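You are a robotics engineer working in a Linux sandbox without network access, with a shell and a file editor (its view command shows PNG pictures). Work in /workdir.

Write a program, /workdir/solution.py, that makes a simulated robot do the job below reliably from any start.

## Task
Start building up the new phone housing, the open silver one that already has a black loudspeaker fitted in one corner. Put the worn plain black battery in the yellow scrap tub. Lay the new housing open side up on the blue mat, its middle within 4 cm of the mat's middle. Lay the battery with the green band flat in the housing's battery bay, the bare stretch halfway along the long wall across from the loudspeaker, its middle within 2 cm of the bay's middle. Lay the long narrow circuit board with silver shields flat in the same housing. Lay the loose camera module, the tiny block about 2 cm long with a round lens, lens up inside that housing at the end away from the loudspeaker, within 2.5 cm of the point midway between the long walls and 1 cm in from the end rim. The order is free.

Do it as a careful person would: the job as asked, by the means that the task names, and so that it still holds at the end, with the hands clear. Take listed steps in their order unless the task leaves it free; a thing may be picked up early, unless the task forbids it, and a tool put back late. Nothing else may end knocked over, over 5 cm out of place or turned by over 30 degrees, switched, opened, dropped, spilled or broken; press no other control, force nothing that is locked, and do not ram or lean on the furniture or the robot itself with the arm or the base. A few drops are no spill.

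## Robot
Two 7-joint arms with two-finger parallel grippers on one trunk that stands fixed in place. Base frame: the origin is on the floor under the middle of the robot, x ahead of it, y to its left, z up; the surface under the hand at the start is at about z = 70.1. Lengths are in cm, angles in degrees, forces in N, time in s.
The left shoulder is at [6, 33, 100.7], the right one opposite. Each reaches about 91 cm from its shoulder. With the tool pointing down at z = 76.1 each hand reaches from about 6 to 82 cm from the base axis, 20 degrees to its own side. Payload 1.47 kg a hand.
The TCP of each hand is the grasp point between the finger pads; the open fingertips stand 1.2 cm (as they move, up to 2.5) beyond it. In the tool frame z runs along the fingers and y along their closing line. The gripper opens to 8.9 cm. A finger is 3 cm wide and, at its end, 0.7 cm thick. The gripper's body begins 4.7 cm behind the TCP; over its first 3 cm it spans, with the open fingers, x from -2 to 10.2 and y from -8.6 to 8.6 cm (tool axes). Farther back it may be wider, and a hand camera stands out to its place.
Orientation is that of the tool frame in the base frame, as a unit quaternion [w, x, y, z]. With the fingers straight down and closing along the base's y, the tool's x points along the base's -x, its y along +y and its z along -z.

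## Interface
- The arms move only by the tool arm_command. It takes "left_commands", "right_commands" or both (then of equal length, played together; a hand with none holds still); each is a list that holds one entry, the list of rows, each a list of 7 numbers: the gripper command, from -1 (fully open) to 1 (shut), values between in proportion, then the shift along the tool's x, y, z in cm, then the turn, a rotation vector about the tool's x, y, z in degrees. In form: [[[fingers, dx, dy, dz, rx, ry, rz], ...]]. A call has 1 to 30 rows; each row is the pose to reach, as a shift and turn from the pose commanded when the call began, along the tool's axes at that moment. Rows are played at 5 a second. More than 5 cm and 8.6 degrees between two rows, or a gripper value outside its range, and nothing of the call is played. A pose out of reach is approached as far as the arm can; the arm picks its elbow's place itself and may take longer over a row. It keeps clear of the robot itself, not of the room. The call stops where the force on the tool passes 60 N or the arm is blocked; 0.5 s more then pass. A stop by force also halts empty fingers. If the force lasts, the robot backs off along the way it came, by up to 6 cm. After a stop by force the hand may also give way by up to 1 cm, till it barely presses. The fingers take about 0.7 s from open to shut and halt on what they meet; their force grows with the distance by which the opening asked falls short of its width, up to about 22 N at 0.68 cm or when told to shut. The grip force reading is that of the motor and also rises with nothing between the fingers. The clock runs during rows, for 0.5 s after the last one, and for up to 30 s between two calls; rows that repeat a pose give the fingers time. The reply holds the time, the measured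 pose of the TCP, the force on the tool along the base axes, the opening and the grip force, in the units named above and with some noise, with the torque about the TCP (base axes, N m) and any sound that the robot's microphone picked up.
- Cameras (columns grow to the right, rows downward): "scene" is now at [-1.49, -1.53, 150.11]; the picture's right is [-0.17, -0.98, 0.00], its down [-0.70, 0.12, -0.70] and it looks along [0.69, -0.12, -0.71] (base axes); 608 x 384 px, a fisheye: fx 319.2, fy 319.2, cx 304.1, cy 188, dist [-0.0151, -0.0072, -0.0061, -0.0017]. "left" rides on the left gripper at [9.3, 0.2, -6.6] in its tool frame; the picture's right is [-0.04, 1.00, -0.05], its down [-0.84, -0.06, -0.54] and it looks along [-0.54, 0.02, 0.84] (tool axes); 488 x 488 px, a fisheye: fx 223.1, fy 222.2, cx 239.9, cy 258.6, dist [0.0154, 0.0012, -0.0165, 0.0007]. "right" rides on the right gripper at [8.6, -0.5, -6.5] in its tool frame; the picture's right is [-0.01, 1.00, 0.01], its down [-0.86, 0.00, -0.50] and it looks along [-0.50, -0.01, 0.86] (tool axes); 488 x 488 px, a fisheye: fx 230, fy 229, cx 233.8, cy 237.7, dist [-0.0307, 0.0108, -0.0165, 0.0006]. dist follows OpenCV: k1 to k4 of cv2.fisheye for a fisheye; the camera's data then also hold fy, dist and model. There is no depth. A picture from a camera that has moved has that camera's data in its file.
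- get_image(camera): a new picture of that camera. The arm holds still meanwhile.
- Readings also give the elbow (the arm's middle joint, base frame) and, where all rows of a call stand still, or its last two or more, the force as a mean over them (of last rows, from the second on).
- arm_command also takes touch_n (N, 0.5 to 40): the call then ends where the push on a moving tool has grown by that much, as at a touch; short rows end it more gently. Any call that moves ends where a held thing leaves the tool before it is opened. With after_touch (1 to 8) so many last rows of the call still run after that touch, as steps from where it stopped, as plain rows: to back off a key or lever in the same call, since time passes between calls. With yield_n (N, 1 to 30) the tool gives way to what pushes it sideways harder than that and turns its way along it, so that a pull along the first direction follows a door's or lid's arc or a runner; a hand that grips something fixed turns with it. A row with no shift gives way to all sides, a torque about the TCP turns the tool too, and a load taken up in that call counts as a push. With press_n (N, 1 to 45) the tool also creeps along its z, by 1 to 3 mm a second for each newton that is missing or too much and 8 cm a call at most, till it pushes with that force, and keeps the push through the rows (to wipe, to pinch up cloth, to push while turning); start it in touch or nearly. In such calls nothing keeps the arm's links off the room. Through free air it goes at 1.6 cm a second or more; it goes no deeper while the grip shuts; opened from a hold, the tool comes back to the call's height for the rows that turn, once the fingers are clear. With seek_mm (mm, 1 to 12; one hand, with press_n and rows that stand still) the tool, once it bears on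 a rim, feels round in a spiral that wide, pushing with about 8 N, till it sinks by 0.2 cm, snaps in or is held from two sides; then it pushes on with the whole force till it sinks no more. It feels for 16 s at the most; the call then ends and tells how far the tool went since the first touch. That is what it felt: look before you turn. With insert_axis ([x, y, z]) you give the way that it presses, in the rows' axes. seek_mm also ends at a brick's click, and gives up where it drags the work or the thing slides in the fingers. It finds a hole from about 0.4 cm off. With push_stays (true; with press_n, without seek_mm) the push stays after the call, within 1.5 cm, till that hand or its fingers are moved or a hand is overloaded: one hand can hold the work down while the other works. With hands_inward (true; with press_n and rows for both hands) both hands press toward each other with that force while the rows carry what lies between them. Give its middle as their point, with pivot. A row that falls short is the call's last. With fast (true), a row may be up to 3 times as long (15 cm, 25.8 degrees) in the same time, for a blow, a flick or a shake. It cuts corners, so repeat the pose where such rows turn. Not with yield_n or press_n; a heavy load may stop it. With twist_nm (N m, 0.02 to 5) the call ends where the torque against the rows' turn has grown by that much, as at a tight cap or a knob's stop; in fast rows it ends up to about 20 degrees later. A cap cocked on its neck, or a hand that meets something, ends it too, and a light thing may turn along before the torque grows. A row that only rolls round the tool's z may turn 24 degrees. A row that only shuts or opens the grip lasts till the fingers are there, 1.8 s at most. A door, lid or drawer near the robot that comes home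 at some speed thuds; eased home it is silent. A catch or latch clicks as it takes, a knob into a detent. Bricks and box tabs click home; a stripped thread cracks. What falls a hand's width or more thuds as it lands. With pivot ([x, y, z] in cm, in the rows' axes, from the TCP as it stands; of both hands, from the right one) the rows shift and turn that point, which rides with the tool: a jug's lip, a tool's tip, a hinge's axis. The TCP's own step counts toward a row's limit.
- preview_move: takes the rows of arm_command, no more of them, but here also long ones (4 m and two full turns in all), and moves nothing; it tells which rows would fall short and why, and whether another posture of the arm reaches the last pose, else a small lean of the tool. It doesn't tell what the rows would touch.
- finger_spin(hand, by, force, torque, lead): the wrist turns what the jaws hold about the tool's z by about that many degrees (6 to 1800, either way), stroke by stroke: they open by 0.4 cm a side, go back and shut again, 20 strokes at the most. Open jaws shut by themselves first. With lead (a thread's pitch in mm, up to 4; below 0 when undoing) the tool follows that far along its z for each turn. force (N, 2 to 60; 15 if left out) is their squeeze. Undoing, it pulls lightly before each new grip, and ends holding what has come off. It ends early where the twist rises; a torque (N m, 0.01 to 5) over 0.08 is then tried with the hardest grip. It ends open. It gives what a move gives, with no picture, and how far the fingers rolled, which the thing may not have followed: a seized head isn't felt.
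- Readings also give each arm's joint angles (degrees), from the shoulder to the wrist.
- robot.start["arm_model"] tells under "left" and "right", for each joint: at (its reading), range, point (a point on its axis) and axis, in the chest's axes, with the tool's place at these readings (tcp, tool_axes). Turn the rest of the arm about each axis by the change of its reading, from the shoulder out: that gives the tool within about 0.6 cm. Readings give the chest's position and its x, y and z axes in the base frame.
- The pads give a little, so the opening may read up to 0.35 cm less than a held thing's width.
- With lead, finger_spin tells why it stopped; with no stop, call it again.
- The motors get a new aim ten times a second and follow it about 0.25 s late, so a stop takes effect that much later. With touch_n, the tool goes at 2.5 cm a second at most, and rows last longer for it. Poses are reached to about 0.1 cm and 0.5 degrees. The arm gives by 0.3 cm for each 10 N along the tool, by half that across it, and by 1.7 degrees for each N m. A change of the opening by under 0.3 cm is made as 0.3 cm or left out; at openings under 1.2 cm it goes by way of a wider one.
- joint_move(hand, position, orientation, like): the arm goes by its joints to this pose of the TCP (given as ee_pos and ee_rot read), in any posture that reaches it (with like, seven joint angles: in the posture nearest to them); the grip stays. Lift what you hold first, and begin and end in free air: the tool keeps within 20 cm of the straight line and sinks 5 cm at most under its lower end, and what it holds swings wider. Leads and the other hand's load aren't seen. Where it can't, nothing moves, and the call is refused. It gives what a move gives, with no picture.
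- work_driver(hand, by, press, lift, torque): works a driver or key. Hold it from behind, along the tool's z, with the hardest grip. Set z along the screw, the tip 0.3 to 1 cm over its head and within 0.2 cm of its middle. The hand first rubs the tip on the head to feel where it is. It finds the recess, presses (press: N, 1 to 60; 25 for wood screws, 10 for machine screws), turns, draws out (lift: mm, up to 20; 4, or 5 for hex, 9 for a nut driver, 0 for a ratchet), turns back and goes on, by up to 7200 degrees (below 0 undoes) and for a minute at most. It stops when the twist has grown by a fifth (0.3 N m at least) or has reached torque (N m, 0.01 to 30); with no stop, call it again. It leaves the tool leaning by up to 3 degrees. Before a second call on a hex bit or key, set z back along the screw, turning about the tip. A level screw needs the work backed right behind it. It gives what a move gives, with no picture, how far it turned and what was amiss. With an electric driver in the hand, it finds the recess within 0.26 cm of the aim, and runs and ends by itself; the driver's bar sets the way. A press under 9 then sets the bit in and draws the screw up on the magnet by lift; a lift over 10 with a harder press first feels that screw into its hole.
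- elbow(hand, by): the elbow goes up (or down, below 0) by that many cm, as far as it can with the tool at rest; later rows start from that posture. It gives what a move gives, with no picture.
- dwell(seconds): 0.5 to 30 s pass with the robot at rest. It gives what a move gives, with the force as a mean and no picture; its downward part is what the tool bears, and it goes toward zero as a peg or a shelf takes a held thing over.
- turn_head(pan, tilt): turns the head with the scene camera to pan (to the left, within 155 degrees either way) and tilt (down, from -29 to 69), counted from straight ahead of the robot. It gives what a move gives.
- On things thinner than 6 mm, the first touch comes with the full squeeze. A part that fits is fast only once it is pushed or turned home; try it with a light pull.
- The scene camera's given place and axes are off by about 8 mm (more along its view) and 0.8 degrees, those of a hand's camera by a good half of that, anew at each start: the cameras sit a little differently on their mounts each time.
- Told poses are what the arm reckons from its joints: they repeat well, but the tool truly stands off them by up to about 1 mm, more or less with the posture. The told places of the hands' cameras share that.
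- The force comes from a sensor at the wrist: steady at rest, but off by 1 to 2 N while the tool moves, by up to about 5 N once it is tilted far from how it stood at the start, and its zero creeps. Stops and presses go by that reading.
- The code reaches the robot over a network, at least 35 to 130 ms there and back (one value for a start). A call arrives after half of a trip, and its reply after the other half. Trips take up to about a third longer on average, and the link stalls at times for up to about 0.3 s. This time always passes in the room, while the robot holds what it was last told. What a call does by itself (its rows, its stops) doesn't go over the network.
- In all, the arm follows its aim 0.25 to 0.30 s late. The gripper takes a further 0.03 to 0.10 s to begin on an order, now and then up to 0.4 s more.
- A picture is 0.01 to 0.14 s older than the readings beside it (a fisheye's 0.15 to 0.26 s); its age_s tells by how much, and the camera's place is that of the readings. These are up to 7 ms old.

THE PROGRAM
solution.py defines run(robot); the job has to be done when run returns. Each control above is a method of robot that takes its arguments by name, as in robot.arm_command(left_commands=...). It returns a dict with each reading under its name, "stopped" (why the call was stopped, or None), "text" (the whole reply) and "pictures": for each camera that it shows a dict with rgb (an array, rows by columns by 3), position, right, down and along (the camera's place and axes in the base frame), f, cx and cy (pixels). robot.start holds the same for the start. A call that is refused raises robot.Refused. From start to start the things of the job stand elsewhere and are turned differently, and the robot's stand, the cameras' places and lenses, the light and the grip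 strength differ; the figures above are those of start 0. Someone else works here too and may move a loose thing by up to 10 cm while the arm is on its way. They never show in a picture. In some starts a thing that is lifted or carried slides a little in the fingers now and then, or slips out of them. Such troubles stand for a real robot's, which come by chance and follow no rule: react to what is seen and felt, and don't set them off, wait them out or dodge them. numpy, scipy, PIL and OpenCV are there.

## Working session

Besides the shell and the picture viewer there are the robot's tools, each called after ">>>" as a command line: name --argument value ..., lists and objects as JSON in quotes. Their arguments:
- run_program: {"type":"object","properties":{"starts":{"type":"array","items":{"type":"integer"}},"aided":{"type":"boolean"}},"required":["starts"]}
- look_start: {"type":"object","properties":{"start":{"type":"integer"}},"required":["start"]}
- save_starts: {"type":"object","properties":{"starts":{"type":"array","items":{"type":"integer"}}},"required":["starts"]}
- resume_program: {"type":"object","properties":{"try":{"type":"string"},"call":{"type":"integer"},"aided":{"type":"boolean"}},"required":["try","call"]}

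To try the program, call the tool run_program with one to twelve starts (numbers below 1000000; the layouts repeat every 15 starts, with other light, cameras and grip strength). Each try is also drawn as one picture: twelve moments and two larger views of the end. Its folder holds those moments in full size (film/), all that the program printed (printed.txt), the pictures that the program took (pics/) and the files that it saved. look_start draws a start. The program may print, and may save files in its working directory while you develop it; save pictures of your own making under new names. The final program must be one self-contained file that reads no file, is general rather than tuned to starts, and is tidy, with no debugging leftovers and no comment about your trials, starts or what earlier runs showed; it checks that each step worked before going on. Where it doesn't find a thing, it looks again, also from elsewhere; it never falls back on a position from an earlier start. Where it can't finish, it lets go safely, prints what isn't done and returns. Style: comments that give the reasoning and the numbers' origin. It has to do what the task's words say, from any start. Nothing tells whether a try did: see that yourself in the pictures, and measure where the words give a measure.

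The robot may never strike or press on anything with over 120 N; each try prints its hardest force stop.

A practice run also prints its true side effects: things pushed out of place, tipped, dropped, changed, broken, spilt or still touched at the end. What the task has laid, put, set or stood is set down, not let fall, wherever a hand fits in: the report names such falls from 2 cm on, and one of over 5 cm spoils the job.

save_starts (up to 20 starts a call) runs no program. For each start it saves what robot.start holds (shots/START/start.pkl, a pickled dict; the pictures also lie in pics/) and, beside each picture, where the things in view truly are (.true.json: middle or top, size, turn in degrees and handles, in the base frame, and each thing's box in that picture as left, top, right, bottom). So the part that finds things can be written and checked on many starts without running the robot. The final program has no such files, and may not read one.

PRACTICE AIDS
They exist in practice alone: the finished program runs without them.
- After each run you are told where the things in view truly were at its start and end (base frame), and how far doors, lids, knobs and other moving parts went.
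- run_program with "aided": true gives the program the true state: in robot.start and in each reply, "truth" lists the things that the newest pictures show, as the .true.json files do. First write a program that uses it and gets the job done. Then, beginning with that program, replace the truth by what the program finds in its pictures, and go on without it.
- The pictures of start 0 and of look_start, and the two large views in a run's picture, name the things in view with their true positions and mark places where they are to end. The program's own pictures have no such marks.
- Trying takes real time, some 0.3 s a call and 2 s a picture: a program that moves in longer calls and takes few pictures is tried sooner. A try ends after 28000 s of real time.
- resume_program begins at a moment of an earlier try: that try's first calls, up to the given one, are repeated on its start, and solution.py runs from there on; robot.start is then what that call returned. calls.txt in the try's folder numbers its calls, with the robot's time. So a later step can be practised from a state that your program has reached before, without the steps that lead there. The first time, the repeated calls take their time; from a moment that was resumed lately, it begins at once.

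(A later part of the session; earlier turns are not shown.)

```bash
cd /workdir; ls dev; cat dev/build.sh; cat dev/ed.py
```

```text
at.py
build.sh
cal.py
e1.py
e14.py
e15.py
e16.py
e17.py
e19.py
e2.py
e21.py
e22.py
e24.py
e25.py
e26.py
e27.py
e28.py
e29.py
e3.py
e32.py
ed.py
ev.sh
fix005.pkl
geo.py
gw.py
ih.py
lg.sh
lib0.py
mech.py
mont.py
old.py
ortho1.py
pv.py
rec.py
relief.pkl
relief5.pkl
res.py
t10.py
t2.py
t20.py
t21.py
t22.py
t3.py
t4.py
t5.py
t6.py
t7.py
t8.py
t9.py
t_fit.py
t_relief.py
t_relief2.py
t_relief3.py
t_relief4.py
t_relief5.py
t_relief6.py
t_search.py
thing.py
tl.py
top.py
tr.py
truth.py
un.py
x1.py
x10.py
x11.py
x2.py
x3.py
x4.py
x5.py
x6.py
x7.py
x8.py
x9.py
#!/bin/bash
# build.sh [dev [extra.py]]
cd /workdir; cat src/[0-8]*.py > solution.py
if [ "$1" = dev ]; then cat src/90_dev.py $2 >> solution.py; fi
python3 -m py_compile solution.py && wc -l solution.py
def sub(p,a,b,n=1):
    p='/workdir/src/'+p; s=open(p).read()
    assert s.count(a)>=1,(p,a); assert n==0 or s.count(a)==n,(p,a,s.count(a))
    open(p,'w').write(s.replace(a,b))
def span(p,a,z,b):
    """replace from a up to (not including) z"""
    p='/workdir/src/'+p; s=open(p).read(); assert s.count(a)==1,(a,s.count(a)); i=s.index(a); j=s.index(z,i+1) if z else len(s)
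    open(p,'w').write(s[:i]+b+s[j:])
V,T,A,J='10_vision.py','12_things.py','20_arms.py','30_job.py'
```

```bash
cd /workdir && sed -n 284,510p src/30_job.py
```

```text
                starts = (pose @ frame(np.zeros(3), turn(slant)) for slant in slants)
                tilted_score, tilted = max((fit(look, views, start, FREE) for start in starts), key=by_score)
                if tilted_score > score and tilt_of(tilted) > 4.5:  # less is lost in the noise
                    score, pose = tilted_score, tilted
            if score > sure and has_marks(part, views, pose) and pose[2, 3] > self.bench - 0.6:
                return score - sure, pose
            # A part that has fallen across the housing hides some of its rim, or its loudspeaker.
            if part is HOUSING and part in self.seen and score > 0.65 and alike(pose, self.seen[part]):
                return score - 0.65, pose
        return None

    def measure(self, part, lead, aside=0.0):
        """The part's pose from a close look at a place, or None if it isn't near there."""
        views = self.look_closely(lead, aside=aside)
        margin, pose = unmoved = self.refine(part, views, lead) or (0, None)
        if margin > 0.12 and apart(pose, lead) < 0.6:
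            return pose
        matches = (self.refine(part, views, guess) for guess in self.candidates(part, views, lead, 20, 20, 1))
        return max(unmoved, next(filter(None, matches), unmoved), key=by_score)[1]

    def locate(self, part):
        for lead, aside in zip(self.leads(part), cycle((0, 4, -4))):  # from aside the glare is another
            pose = self.measure(part, lead, aside)
            if pose is not None and apart(pose, self.close[0]) > 6:
                pose = self.measure(part, pose, aside)
            if pose is not None:
                self.seen[part] = pose
                return pose
            self.close = None
        raise Lost(f"{part.name} isn't to be found")

    def tub_leads(self):
        if self.tub is not None:
            yield self.tub
        for scene in self.look_about():
            for pose, _, _ in find_tubs([scene], level(65, 0, self.bench), 130, slack=7)[:2]:
                yield pose

    def locate_tub(self):
        if self.tub is not None:
            pose = follow_tub(self.look_closely(self.tub, 1.5), self.tub, *self.tub_size)
            if pose is not None:
                self.tub = pose
                return
        for lead in self.tub_leads():
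            for _ in range(3):
                found = find_tubs(self.look_closely(lead, 1.5), lead, 40, slack=3)
                if not found:
                    break
                if apart(found[0][0], lead) < 1.5:  # else look again: from aside it seems too wide
                    self.tub, *self.tub_size = found[0]
                    return
                lead = found[0][0]
        raise Lost("the yellow tub isn't to be found")

    # .............................................................................. judging

    def lies_right(self, part, pose):
        if part is WORN_BATTERY:
            corners = apply(pose, list(product((-5, 5), (-2.1, 2.1), (0,))))
            return inside(corners, self.tub, *self.tub_size).all() and pose[2, 3] < self.bench + 2.6
        if part is HOUSING:  # 4 cm are allowed; 1 cm is kept for the error of the mat's middle
            return apart(pose, self.mat) < 3 and tilt_of(pose) < 3
        local = within(self.housing, pose)
        # Whether a part lies flat is told best by where it lies: a narrow one's roll is seen to 9 degrees only.
        if not self.in_housing(part) or self.crowds(part, pose) or tilt_of(local) > 12 or local[2, 3] > 0.45:
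            return False
        if part is MODULE:  # 2.5 cm and 2 cm are allowed, less a margin for measuring
            return apart(local, level(*MODULE_SPOT)) < 2.3
        return part is BOARD or apart(local, level(*BAY)) < 1.7

    def crowds(self, part, pose):
        """Whether a part lies on a fitting or on an earlier part, or in the way of a later one."""
        housing, covered = self.housing, footprint(part, pose, inset=0.08)
        for other in SLOTS:
            places = [self.seen[other]] if self.in_housing(other) else []
            if not places or other not in laid_before(part):
                places.append(slots(other, housing)[0])
            if other is not part and all(overlap(covered, footprint(other, place)) for place in places):
                return True
        return overlap(covered, [rectangle(housing, *box) for box in WALLS + FITTINGS])

    def has_room(self, part, pose, grip):
        """Whether both fingers would come down clear of the housing's walls and of what is in it."""
        if part not in SLOTS:
            return True
        middle, edge = pose @ level(grip.u, grip.v), grip.width / 2
        fingers = [rectangle(middle, -1.4, 1.4, side * (edge - 0.1), side * (edge + 0.9)) for side in (1, -1)]
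        taken = [rectangle(self.housing, *box) for box in WALLS + FITTINGS]
        for other in filter(self.in_housing, set(SLOTS) - {part}):
            taken += footprint(other, self.seen[other])
        return not overlap(fingers, taken)

    def hems_in(self, part, pose):
        """Whether a part lies on the mat too near the housing for a finger to get between them."""
        return not (all(self.has_room(part, pose, grip) for grip in part.grips)
                    or overlap(footprint(part, pose, inset=0.25), footprint(HOUSING, self.housing)))

    def room_lacking(self, part, pose):
        """How far the tub has to slide along its own axes to let the knuckles down beside a part."""
        grip, half = part.grips[0], np.divide(self.tub_size, 2)
        middle, spread = within(self.tub, pose @ level(grip.u, grip.v)), grip.width / 2 + 2.4
        across = np.argmax(np.abs(middle[:2, 3]) - half)
        side = np.sign(middle[across, 3])
        hand = rectangle(middle, -2, 2, -spread, spread)
        if (side * middle[across, 3] < half[across] or middle[2, 3] > 3.5  # in the tub, or on its rim
                or not overlap([hand], [rectangle(np.eye(4), -half[0], half[0], -half[1], half[1])])):
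            return np.zeros(3)
        return -side * np.eye(3)[across] * (half[across] - (side * hand[:, across]).min() + 0.3)

    def in_housing(self, part):
        return (part in SLOTS and part in self.seen
                and inside(place_of(self.seen[part]), self.housing, HOUSING.length, HOUSING.width))

    # ............................................................................. handling

    def plan(self, pose, goals, grips):
        """The easiest (arm, grip, tool in the part's frame, goal) that reaches both ends.
        Leaning the hand gains up to 12 cm of reach, but holds a thin part by less of the pads."""
        best, least = None, np.inf
        for (rank, grip), flip, lean, arm in product(enumerate(grips), (0, 180), (0, *range(10, 41, 5)), self.arms):
            hold = holding(grip, flip, lean)
            effort = 12 * rank + lean + max(arm.strain(raised(pose @ hold, up)) for up in (0, 7))
            if effort < least:
                for goal in goals:
                    total = (effort + max(arm.strain(raised(goal @ hold, up)) for up in (0, 7))
                             + apart(goal, goals[0]) + 2 * tilt_of(goal))
                    if total < least:
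                        best, least = (arm, grip, hold, goal), total
        return best

    def pick(self, part, pose, arm, grip, hold, goal):
        """The parts are 2 to 7 mm thick and the fingertips are rounded, so the open fingers first
        touch what the part lies on, and close while they bear lightly on that."""
        wide, snug = min(grip.width + (0.8 if part is BOARD else 1.1), WIDEST), grip.width + 0.35

        def tips_at(height, opening):  # over the part's underside; the tips come forward as they close
            return pose @ level(0, 0, height) @ hold @ level(0, 0, fingertip(grip.width) - fingertip(opening))

        carrying_height = self.carrying_height(part, pose, goal)
        self.travel(arm, tips_at(2, wide), wide)
        self.close = None
        unloaded = arm.moment
        blocked = arm.feel(tips_at(2, wide)) > 0.3
        if not blocked:
            view = arm.picture()
            fits = (fit(look, [view], pose, LYING) for look in (part, part.outline))
            if not any(score > 0.6 * SURE[part] and apart(now, pose) < 0.5 for score, now in fits):
                raise Setback(f"{part.name} is no longer where it was seen")
            height = arm.feel(tips_at(0, wide), beyond=0.3)
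            arm.move(tips_at(height + 0.05, snug))
            arm.set_opening(snug)  # takes a finger off a neighbour or a ridge that it has landed on
            height = arm.feel(tips_at(-0.6, snug)) - 0.6
            blocked = height > part.height + 0.25
            if height < -0.55:  # nothing to bear on: the part lies across an edge
                arm.move(tips_at(-0.1, snug))
        arm.move(raised(arm.tool, -0.25))  # the arm gives: about 6 N, whose moment tells which finger bears
        self.trouble.grips.add(grip)
        self.trouble.away += arm.tool[:3, 1] * ((arm.moment - unloaded) @ arm.tool[:3, 0])
        if blocked:
            raise Setback(f"a finger met something beside {part.name}")
        # Bearing any harder, a closing finger drags the hand off the middle and climbs the part's edge.
        arm.move(arm.tool @ level(0, 0, fingertip(snug) - fingertip(grip.width) - 0.1))
        if not arm.squeeze(grip.width):
            arm.set_opening(wide)
            raise Setback(f"the fingers didn't close on {part.name} alone")
        self.load = Load(arm, part, grip, hold, pose, carrying_height, (arm.picture(), arm.tool @ np.linalg.inv(hold)))

    def check_load(self):
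        load = self.load
        if load is None:
            return
        self.seen[load.part] = self.grounded(load.pose)
        if load.arm.lost_hold:
            self.load, load.arm.held = None, 0.0
            raise Setback(f"{load.part.name} slipped out of the fingers")

    def carrying_height(self, part, pose, goal):
        """Carried low, a part that slips neither turns over nor comes to harm. 2 cm clear the tools
        and trays on the bench, 3.7 cm the tool case and the small pots."""
        ends, way = max(pose[2, 3], goal[2, 3]), np.linspace(place_of(pose), place_of(goal), 30)
        droop = 0.09 * tilt_of(pose) + 0.05 * tilt_of(goal)  # of an end 5 cm out, and of a finger 3 cm out
        if self.tub is not None and inside(way, self.tub, *np.add(self.tub_size, 12)).any():
            return self.bench + TUB_HEIGHT + 0.75 + droop
        if apart(pose, goal) < 5:  # a longer fall would jolt what lies in the housing
            return ends + (0.7 if part is HOUSING else SKIM) + droop
        sweep = max(part.length / 2, 2) + 1
        lane = level(*way.mean(axis=0)[:2], self.bench, bearing(way[-1] - way[0]))
        tall = tall_points(self.overview + self.look_closely(pose), lane, apart(pose, goal) + 3 * sweep, 3 * sweep)
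        in_way = np.linalg.norm(tall[:, None, :2] - way[:, :2], axis=2) < sweep
        return max(self.bench + (3.7 if in_way.any() else 2), ends + 0.8) + droop

    def carry(self, goal, height):
        """Takes the load over `goal` with its underside at `height`."""
        load = self.load
        try:
            if abs(height - load.pose[2, 3]) > 0.3:
                load.arm.move(raised(load.arm.tool, height - load.pose[2, 3]), stride=1)
                self.check_load()
            load.arm.move(raised(goal, height - goal[2, 3]) @ load.hold, stride=2)
        finally:
            self.check_load()

    def look_at_load(self, view):
        """Allows for the load having slid along the pads or swung between them."""
        load = self.load
        along, across = turn(load.grip.yaw * UP).T[:2]
        pivot = np.array([load.grip.u, load.grip.v, load.part.height / 2])
        freedom = np.array([[*along, 0, 0, 0], [*np.cross(pivot, across), *across]])
        starts = [load.pose @ frame(pivot + slid * along, turn(swung * across)) @ level(*-pivot)
                  for slid, swung in product((0, -0.7, 0.7), (0, -8, 8))]
        # A dark part's edges hardly show over the housing, but its print and its chips do.
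        look = replace(load.part, photo=load.photo)
        score, pose = max((fit(look, [view], start, freedom) for start in starts), key=by_score)
        slid, swung = apart(pose, load.pose), tilt_of(within(load.pose, pose))
        if score > 0.7 and (slid > 0.2 or swung > 3) and slid < 2 and swung < 15:  # more is a false match
            load.hold = within(pose, load.arm.tool)

    def tub_is_there(self, view):
        """Whether the tub under the load is still where it was measured."""
        shown = (view.clear > 0) & ~silhouette(view, self.load.pose, 10.6, 4.8, 0.4)
        expected = silhouette(view, self.tub, *self.tub_size, TUB_HEIGHT) & shown
        floor = silhouette(view, self.tub, *self.tub_size, 0)  # glare can bleach it
        near = silhouette(view, self.tub, *np.add(self.tub_size, 4), TUB_HEIGHT)
        yellow = is_yellow(view.rgb) & shown & near
        return (yellow & expected & ~floor).sum() > 0.55 * ((yellow | expected) & ~floor).sum()
```

```bash
cd /workdir && cat src/10_vision.py
```

```text
"""Starts the build of a phone: scraps the worn battery, lays the new housing on the mat and
lays the camera module, the circuit board and the new battery into it.

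The parts have only 2 to 4 mm of play in the housing, so the program first calibrates the hand
cameras on the bench itself and feels the mat's height. Each part is then found by fitting a
small drawing of it to the pictures, and is moved in a loop of "look, move it, look again"
until it is seen where it belongs.

Lengths are in cm and angles in degrees. A pose is a 4 x 4 matrix in the base frame. A part's
own frame has its origin in the middle of its underside, u along it and v across it.
"""
from contextlib import suppress
from dataclasses import dataclass, replace
from itertools import cycle, islice, product

import cv2
import numpy as np
from scipy.ndimage import maximum_filter
from scipy.optimize import least_squares
from scipy.spatial.transform import Rotation

UP = np.array([0.0, 0.0, 1.0])


# ---------------------------------------------------------------------------------- geometry

def wrap(angle):
    return (angle + 180) % 360 - 180


def bearing(vector):
    return np.degrees(np.arctan2(vector[1], vector[0]))


def turn(vector):
    return Rotation.from_rotvec(vector, degrees=True).as_matrix()


def step_toward(vector, length):
    return turn(bearing(vector) * UP) @ [length, 0, 0]


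def frame(position, rotation):
    pose = np.eye(4)
    pose[:3, :3], pose[:3, 3] = rotation, position
    return pose


def level(x, y, z=0.0, yaw=0.0):
    return frame([x, y, z], turn(yaw * UP))


def place_of(pose):
    return pose[:3, 3].copy()


def yaw_of(pose):
    return bearing(pose[:, 0])


def tilt_of(pose):
    return np.degrees(np.arccos(np.clip(pose[2, 2], -1, 1)))


def levelled(pose, by=180):
    """The pose with its tilt lessened by up to this angle."""
    axis = np.cross(pose[:3, 2], UP)
    lessen = turn(axis / max(np.linalg.norm(axis), 1e-9) * min(by, tilt_of(pose)))
    return frame(place_of(pose), lessen @ pose[:3, :3])


def apply(pose, points):
    return np.asarray(points) @ pose[:3, :3].T + pose[:3, 3]


def within(outer, pose):
    """The pose as seen from the frame `outer`."""
    return np.linalg.inv(outer) @ pose


def apart(a, b):
    return np.hypot(*(a[:2, 3] - b[:2, 3]))


def alike(a, b):
    """Whether two poses differ by no more than a nudge."""
    return apart(a, b) < 0.8 and abs(yaw_of(within(a, b))) < 10


class Sheet:
    """A grid on a plane of a frame. Pictures sampled on it are true-to-scale top views."""

    def __init__(self, length, width, cell, height=0.0):
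        self.cell, self.height = cell, height
        self.u, self.v = (cell * np.arange(-round(size / 2 / cell), round(size / 2 / cell) + 1)
                          for size in (length, width))
        u, v = np.meshgrid(self.u, self.v)
        self.points = np.dstack([u, v, np.full_like(u, height)])


# ------------------------------------------------------------------------------------- parts

@dataclass(frozen=True)
class Patch:
    """A box in a part's drawing. Only which side of an edge is darker matters."""
    u0: float
    u1: float
    v0: float
    v1: float
    foot: float
    top: float
    shade: float
    radius: float = 0.0  # of its corners


@dataclass(frozen=True)
class Grip:
    """Where the fingers' middle goes, their turn against the part, and the width they meet."""
    u: float
    v: float
    yaw: float
    width: float


@dataclass(frozen=True)
class Part:
    name: str
    length: float
    width: float
    height: float
    cell: float  # grid step for searching: about half the finest detail that tells it apart
    body: tuple
    details: tuple
    grips: tuple
    on_blue: bool = False  # whether the drawing shows how blue things are, not how bright
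    photo: tuple = ()      # (view, pose) of an earlier picture that stands in for the drawing

    @property
    def outline(self):
        """The part as it shows against the blue mat, whatever the glare and whatever lies in it."""
        return replace(self, body=tuple(replace(patch, shade=BLACK) for patch in self.body), details=(), on_blue=True)


# All sizes below are measured on rectified close-ups of the parts.
BLACK, GREY, PALE = 50, 105, 150

HOUSING = Part("the new housing", 15.8, 7.8, 0.7, 0.16, (
    Patch(-7.9, 7.9, -3.9, 3.9, 0.66, 0.66, PALE, 0.9),      # rim; the walls mirror what is round them
), (
    Patch(5.95, 7.45, -3.4, -2.05, 0.06, 0.08, BLACK),       # camera seat
    Patch(6.25, 7.25, -3.2, -2.2, 0.08, 0.1, PALE, 0.5),     # its ring
    Patch(-7.7, -6.4, -0.75, 3.15, 0.06, 0.25, BLACK),       # charging board
    Patch(-7.6, -6.4, -0.65, 0.85, 0.3, 0.4, GREY),
    Patch(-7.65, -6.6, 2.35, 3.1, 0.3, 0.4, GREY),
    Patch(-3.2, -2.6, -2.9, -2.35, 0.3, 0.4, BLACK),         # loudspeaker
    Patch(-4.4, -3.15, -3.55, -2.25, 0.06, 0.4, BLACK),
    Patch(-7.6, -4.35, -3.55, -1.44, 0.06, 0.4, BLACK),
    Patch(-6.2, -4.68, -3.38, -1.7, 0.45, 0.45, PALE),
    Patch(-7.4, 7.4, 3.6, 3.68, 0.5, 0.6, BLACK),            # dark lining of the walls
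    Patch(-7.4, 7.4, -3.68, -3.6, 0.5, 0.6, BLACK),
    Patch(-7.85, -7.7, -3.4, 3.4, 0.1, 0.5, BLACK),
    Patch(-7.7, -6.45, 3.42, 3.65, 0.1, 0.45, BLACK),
    Patch(5.8, 7.5, 3.48, 3.65, 0.1, 0.45, BLACK),
    Patch(5.8, 7.5, -3.65, -3.48, 0.1, 0.45, BLACK),
    Patch(7.4, 7.75, -3.5, 3.5, 0.1, 0.45, BLACK),
), tuple(Grip(u, 0, 0, 7.8) for u in (-0.5, 2, -3)))

BOARD = Part("the circuit board", 10.0, 3.5, 0.25, 0.11, (
    Patch(-5.0, 5.0, -1.75, 0.03, 0.0, 0.1, BLACK),          # long strip
    Patch(3.6, 5.0, -1.75, 1.75, 0.0, 0.1, BLACK),           # head, which makes it an L
), (
    Patch(-4.85, -4.55, -1.5, -0.2, 0.2, 0.2, GREY),         # gold connectors
    Patch(3.27, 3.55, -1.5, -0.25, 0.2, 0.2, GREY),
    Patch(3.87, 4.18, -1.55, 1.55, 0.2, 0.2, GREY),
    Patch(-4.45, -2.0, -1.65, -0.07, 0.25, 0.25, PALE),      # shields
    Patch(-1.72, -0.1, -1.65, -0.07, 0.25, 0.25, GREY),
    Patch(0.2, 3.05, -1.65, -0.07, 0.25, 0.25, PALE),
), tuple(Grip(u, -0.87, 0, 1.8) for u in (0.3, -3, 1.7)))

MODULE = Part("the camera module", 1.85, 0.95, 0.55, 0.07, (
    Patch(0.0, 0.88, -0.28, 0.28, 0.0, 0.15, BLACK),         # flat cable
    Patch(-0.92, 0.0, -0.46, 0.46, 0.0, 0.42, PALE),         # block
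), (
    Patch(-0.76, -0.16, -0.3, 0.3, 0.42, 0.53, BLACK, 0.3),  # lens
), (Grip(-0.46, 0, 0, 0.92), Grip(-1.3, 0, 0, 0.92), Grip(0.4, 0, 0, 0.92)))

CELL_BODY = (Patch(-5.0, 5.0, -2.1, 2.1, 0.0, 0.35, BLACK),)
CELL_GRIPS = tuple(Grip(u, 0, 0, 4.2) for u in (0, -2.8, 2.8))
GREEN_BAND = Patch(2.8, 4.25, -2.1, 2.1, 0.35, 0.35, GREY)
NEW_BATTERY = Part("the new battery", 10.0, 4.2, 0.35, 0.2, CELL_BODY, (GREEN_BAND,), CELL_GRIPS)
WORN_BATTERY = Part("the worn battery", 10.0, 4.2, 0.35, 0.2, CELL_BODY, (), CELL_GRIPS)


# ------------------------------------------------------------------------------------ vision

def fingertip(opening):
    """How far the fingertips stand beyond the TCP: they swing on 5.5 cm links, from 1.2 cm
    when wide open to 2.5 cm when nearly shut (measured by touching the mat)."""
    return np.sqrt(5.47 ** 2 - ((opening - 1.75) / 2) ** 2) - 2.95


def colour_cast(rgb):
    """A camera's gain in each channel, taking the bench and the other pale things as grey."""
    brightest = rgb.max(axis=2)
    pale = rgb[(rgb.min(axis=2) > 0.65 * brightest) & (brightest > 70) & (brightest < 250)]
    return np.median(pale / pale.mean(axis=1, keepdims=True), axis=0) if len(pale) else np.ones(3, np.float32)


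class View:
    """A fisheye picture and where it was taken from."""
    RIM = 1.35  # rad; the distortion polynomial isn't to be trusted beyond the picture's edge

    def __init__(self, camera, picture, cast=None):
        self.camera = camera
        rgb = np.ascontiguousarray(picture["rgb"], np.float32)
        self.cast = colour_cast(rgb) if cast is None else cast
        self.rgb = np.minimum(rgb / self.cast, np.float32(255 / self.cast.max()))  # glare stays white
        # In the brightest channel the blue mat is as light as the white bench.
        self.grey = self.rgb.max(axis=2)
        self.blue = 0.7 * (self.rgb[..., 2] - self.rgb[..., 0])  # about 100 on the mat, 0 on greys
        self.focal = np.array([picture["f"], picture["fy"]])
        self.centre = np.array([picture["cx"], picture["cy"]])
        self.distortion = np.r_[np.asarray(picture["dist"])[::-1], 1.0]
        axes = np.column_stack([picture["right"], picture["down"], picture["along"]])
        self.told = frame(picture["position"], Rotation.from_matrix(axes).as_matrix())
        self.pose = self.told
        self.clear = np.ones(self.grey.shape, np.float32)

    def mount(self, error):
        """Applies the camera's mounting error: a shift and a turn in its own axes."""
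        self.pose = self.told @ frame(error[:3], turn(error[3:]))

    def hide_gripper(self, tool, opening):
        """Masks the black corners, the gripper's body and the fingers (3 cm wide)."""
        pixels = np.dstack(np.meshgrid(*map(np.arange, self.grey.shape[::-1])))
        camera = within(tool, self.pose)
        eye, rays = place_of(camera), self.rays(pixels) @ camera[:3, :3].T
        back = np.maximum(-rays[..., 0], 1e-6)
        enters, leaves = (eye[0] - 1.7) / back, (eye[0] + 1.7) / back
        passes_tips = (fingertip(opening) + 0.2 - eye[2]) / np.maximum(rays[..., 2], 1e-6)
        first, last = (np.abs(eye[1] + rays[..., 1] * t) for t in (enters, np.minimum(leaves, passes_tips)))
        thickness = np.where(eye[2] + rays[..., 2] * enters > -1.7, 1.6, 5)  # pad, or its links
        fingers = (enters < passes_tips) & (last > opening / 2 - 0.1) & (first < opening / 2 + thickness)
        body = back > 2.5 * rays[..., 2]
        corners = np.linalg.norm(pixels - self.centre, axis=2) > 0.475 * len(pixels)
        self.clear = (~(fingers | body | corners)).astype(np.float32)

    def pixels(self, points):
        q = (points - self.pose[:3, 3]) @ self.pose[:3, :3]
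        radius = np.maximum(np.hypot(q[..., 0], q[..., 1]), 1e-9)
        angle = np.arctan2(radius, q[..., 2])
        bent = angle * np.polyval(self.distortion, np.minimum(angle, self.RIM) ** 2)
        return q[..., :2] * (bent / radius)[..., None] * self.focal + self.centre

    def rays(self, pixels):
        """Unit rays in the camera's own axes."""
        m = (pixels - self.centre) / self.focal
        angle = bent = np.maximum(np.linalg.norm(m, axis=-1, keepdims=True), 1e-9)
        for _ in range(6):
            angle = bent / np.polyval(self.distortion, np.minimum(angle, self.RIM) ** 2)
        return np.concatenate([m * np.sin(angle) / bent, np.cos(angle)], axis=-1)

    def sample(self, points, layer="rgb"):
        """A layer of the picture at a grid of points, and which of these are in plain view."""
        at = self.pixels(points).astype(np.float32)
        return (cv2.remap(getattr(self, layer), at, None, cv2.INTER_LINEAR),
                cv2.remap(self.clear, at, None, cv2.INTER_NEAREST))

    def steepness(self, points):
        """Cosine of the angle between the line of sight and the vertical."""
        sight = self.pose[:3, 3] - points
        return (sight[..., 2] / np.linalg.norm(sight, axis=-1)).astype(np.float32)


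def square(radius):
    return np.ones((2 * int(radius) + 1,) * 2, np.uint8)


def edges(grey, blur):
    """Edge directions, dark to light. Any step well over 15 grey levels (the grain is a few)
    counts the same, so glare and shadow on the shiny parts matter little."""
    smooth = cv2.GaussianBlur(grey, (0, 0), blur)
    step = np.dstack(np.gradient(smooth)[::-1]) * np.float32(blur * np.sqrt(2 * np.pi))
    return step / np.sqrt(power(step) + 15 ** 2)[..., None]


def power(field):
    return field[..., 0] ** 2 + field[..., 1] ** 2


def seen_edges(part, view, points, blur):
    shades, clear = view.sample(points, "blue" if part.on_blue else "grey")
    return edges(shades, blur), cv2.erode(clear, square(2 * blur))


def drawn_shades(part, sheet, eye):
    """A part's drawing as seen from `eye` (in the part's frame)."""
    shades = np.full(sheet.points.shape[:2], PALE, np.float32)
    for patch in part.body + part.details:
        for z in np.unique(np.linspace(patch.foot, patch.top, 3)):
            scale = (eye[2] - z) / (eye[2] - sheet.height)
            u, v = eye[0] + (sheet.u - eye[0]) * scale, eye[1] + (sheet.v[:, None] - eye[1]) * scale
            du = np.maximum(patch.u0 - u, u - patch.u1) + patch.radius
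            dv = np.maximum(patch.v0 - v, v - patch.v1) + patch.radius
            depth = patch.radius - np.where((du > 0) & (dv > 0), np.hypot(du, dv), np.maximum(du, dv))
            shades += (patch.shade - shades) * np.clip(depth / sheet.cell + 0.5, 0, 1)
    return shades


def drawn_edges(part, sheet, eye, blur):
    """The edges that a part should show, and the band round them in which a picture is compared."""
    if part.photo:  # only what is on the part itself: the background will be another
        view, pose = part.photo
        field, clear = seen_edges(part, view, apply(pose, sheet.points), blur)
        on_part = drawn_shades(part.outline, sheet, eye) < GREY
        return field, clear * cv2.erode(on_part.astype(np.float32), square(2 * blur))
    field = edges(drawn_shades(part, sheet, eye), blur)
    return field, cv2.dilate((power(field) > 0.2).astype(np.float32), square(blur))


def by_score(match):
    return match[0]


def search(part, views, centre, length, width, count):
    """The likeliest level poses of a part in an area about `centre`, as (score, pose)."""
    blur = 1.3
    sheet = Sheet(length + part.length, width + part.length, part.cell, part.height / 2)
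    points = apply(centre, sheet.points)
    field, total = 0, 1e-6
    for view in views:
        seen, clear = seen_edges(part, view, points, blur)
        weight = clear * view.steepness(points) ** 8  # slanted views smear what has height
        field, total = field + seen * weight[..., None], total + weight
    field = field / total[..., None]
    energy = power(field)

    span = np.hypot(part.length, part.width) + 8 * part.cell
    stamp = Sheet(span, span, part.cell, sheet.height)
    drawn, band = drawn_edges(part, stamp, 1e3 * UP, blur)
    middle = (len(stamp.u) // 2,) * 2
    best, best_yaw = np.zeros_like(energy), np.zeros_like(energy)
    # Steps of yaw that leave the part's ends at most one and a half cells off.
    for yaw in np.linspace(0, 360, int(part.length / part.cell), endpoint=False):
        spin = cv2.getRotationMatrix2D(middle, -yaw, 1)
        turned = cv2.warpAffine(drawn, spin, band.shape) @ turn(-yaw * UP)[:2, :2].astype(np.float32)
        shared = sum(cv2.filter2D(field[..., k], -1, turned[..., k]) for k in (0, 1))
        nearby = cv2.filter2D(energy, -1, cv2.warpAffine(band, spin, band.shape))
        score = 2 * shared / (power(turned).sum() + nearby)
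        best_yaw[score > best] = yaw
        best = np.maximum(best, score)

    found = []
    for _ in range(count):
        _, score, _, (column, row) = cv2.minMaxLoc(best)
        found.append((score, centre @ level(sheet.u[column], sheet.v[row], 0, best_yaw[row, column])))
        cv2.circle(best, (column, row), int(1.1 / part.cell), 0, -1)
    return found


# The ways in which a fit may move a part: rows of shift and turn along its u, v and up axes.
FREE = np.eye(6)
LEVEL = FREE[[0, 1, 2, 5]]
LYING = FREE[[0, 1, 5]]


def fit(part, views, pose, freedom):
    """Refines a pose by Gauss-Newton steps on the edge fields, from coarse to fine.
    Gives (score, pose); the score is 1 for a perfect likeness and 0 for none."""
    blur = 1.5
    for cell in part.cell * np.array([1.2, 0.6, 0.35]):
        sheet = Sheet(part.length + 12 * cell, part.width + 12 * cell, cell, part.height / 2)
        models = []
        for view in views:
            eye = place_of(within(pose, view.pose))
            drawn, band = drawn_edges(part, sheet, eye, blur)
            inside = band > 0
            points = sheet.points[inside]
            # Motion of each point for each freedom, then as it shows on the sheet.
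            motion = freedom[:, :3] + np.cross(freedom[:, 3:], points[:, None])
            sight = (points - eye)[:, None]
            shift = motion[..., :2] - motion[..., 2:] * sight[..., :2] / sight[..., 2:]
            slope = np.stack(np.gradient(drawn, cell, axis=(1, 0)), axis=-1)[inside]
            models.append((view, inside, drawn[inside], np.einsum("ncd,nkd->nck", slope, shift)))
        for _ in range(8):
            normal, pull = np.eye(len(freedom)), np.zeros(len(freedom))
            shared = energy = shown = 1e-9
            for view, inside, drawn, jacobian in models:
                seen, clear = seen_edges(part, view, apply(pose, sheet.points), blur)
                use = clear[inside] > 0
                seen, rows = seen[inside][use], jacobian[use].reshape(-1, len(freedom))
                normal += rows.T @ rows
                pull += rows.T @ (drawn[use] - seen).ravel()
                shared += 2 * np.sum(seen * drawn[use])
                energy += power(seen).sum() + power(drawn[use]).sum()
                shown = max(shown, use.mean())
            step = 1.3 * np.linalg.solve(normal, pull) @ freedom  # real edges are softer than drawn
            travel = np.linalg.norm(step[:3]) + np.linalg.norm(step[3:]) * part.length / 2
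            step *= min(1, 3 * cell / max(travel, 1e-9))
            pose = pose @ frame(step[:3], turn(np.degrees(step[3:])))
            if travel < 0.1 * cell:
                break
    return shared / energy * min(1, shown / 0.5), pose
```

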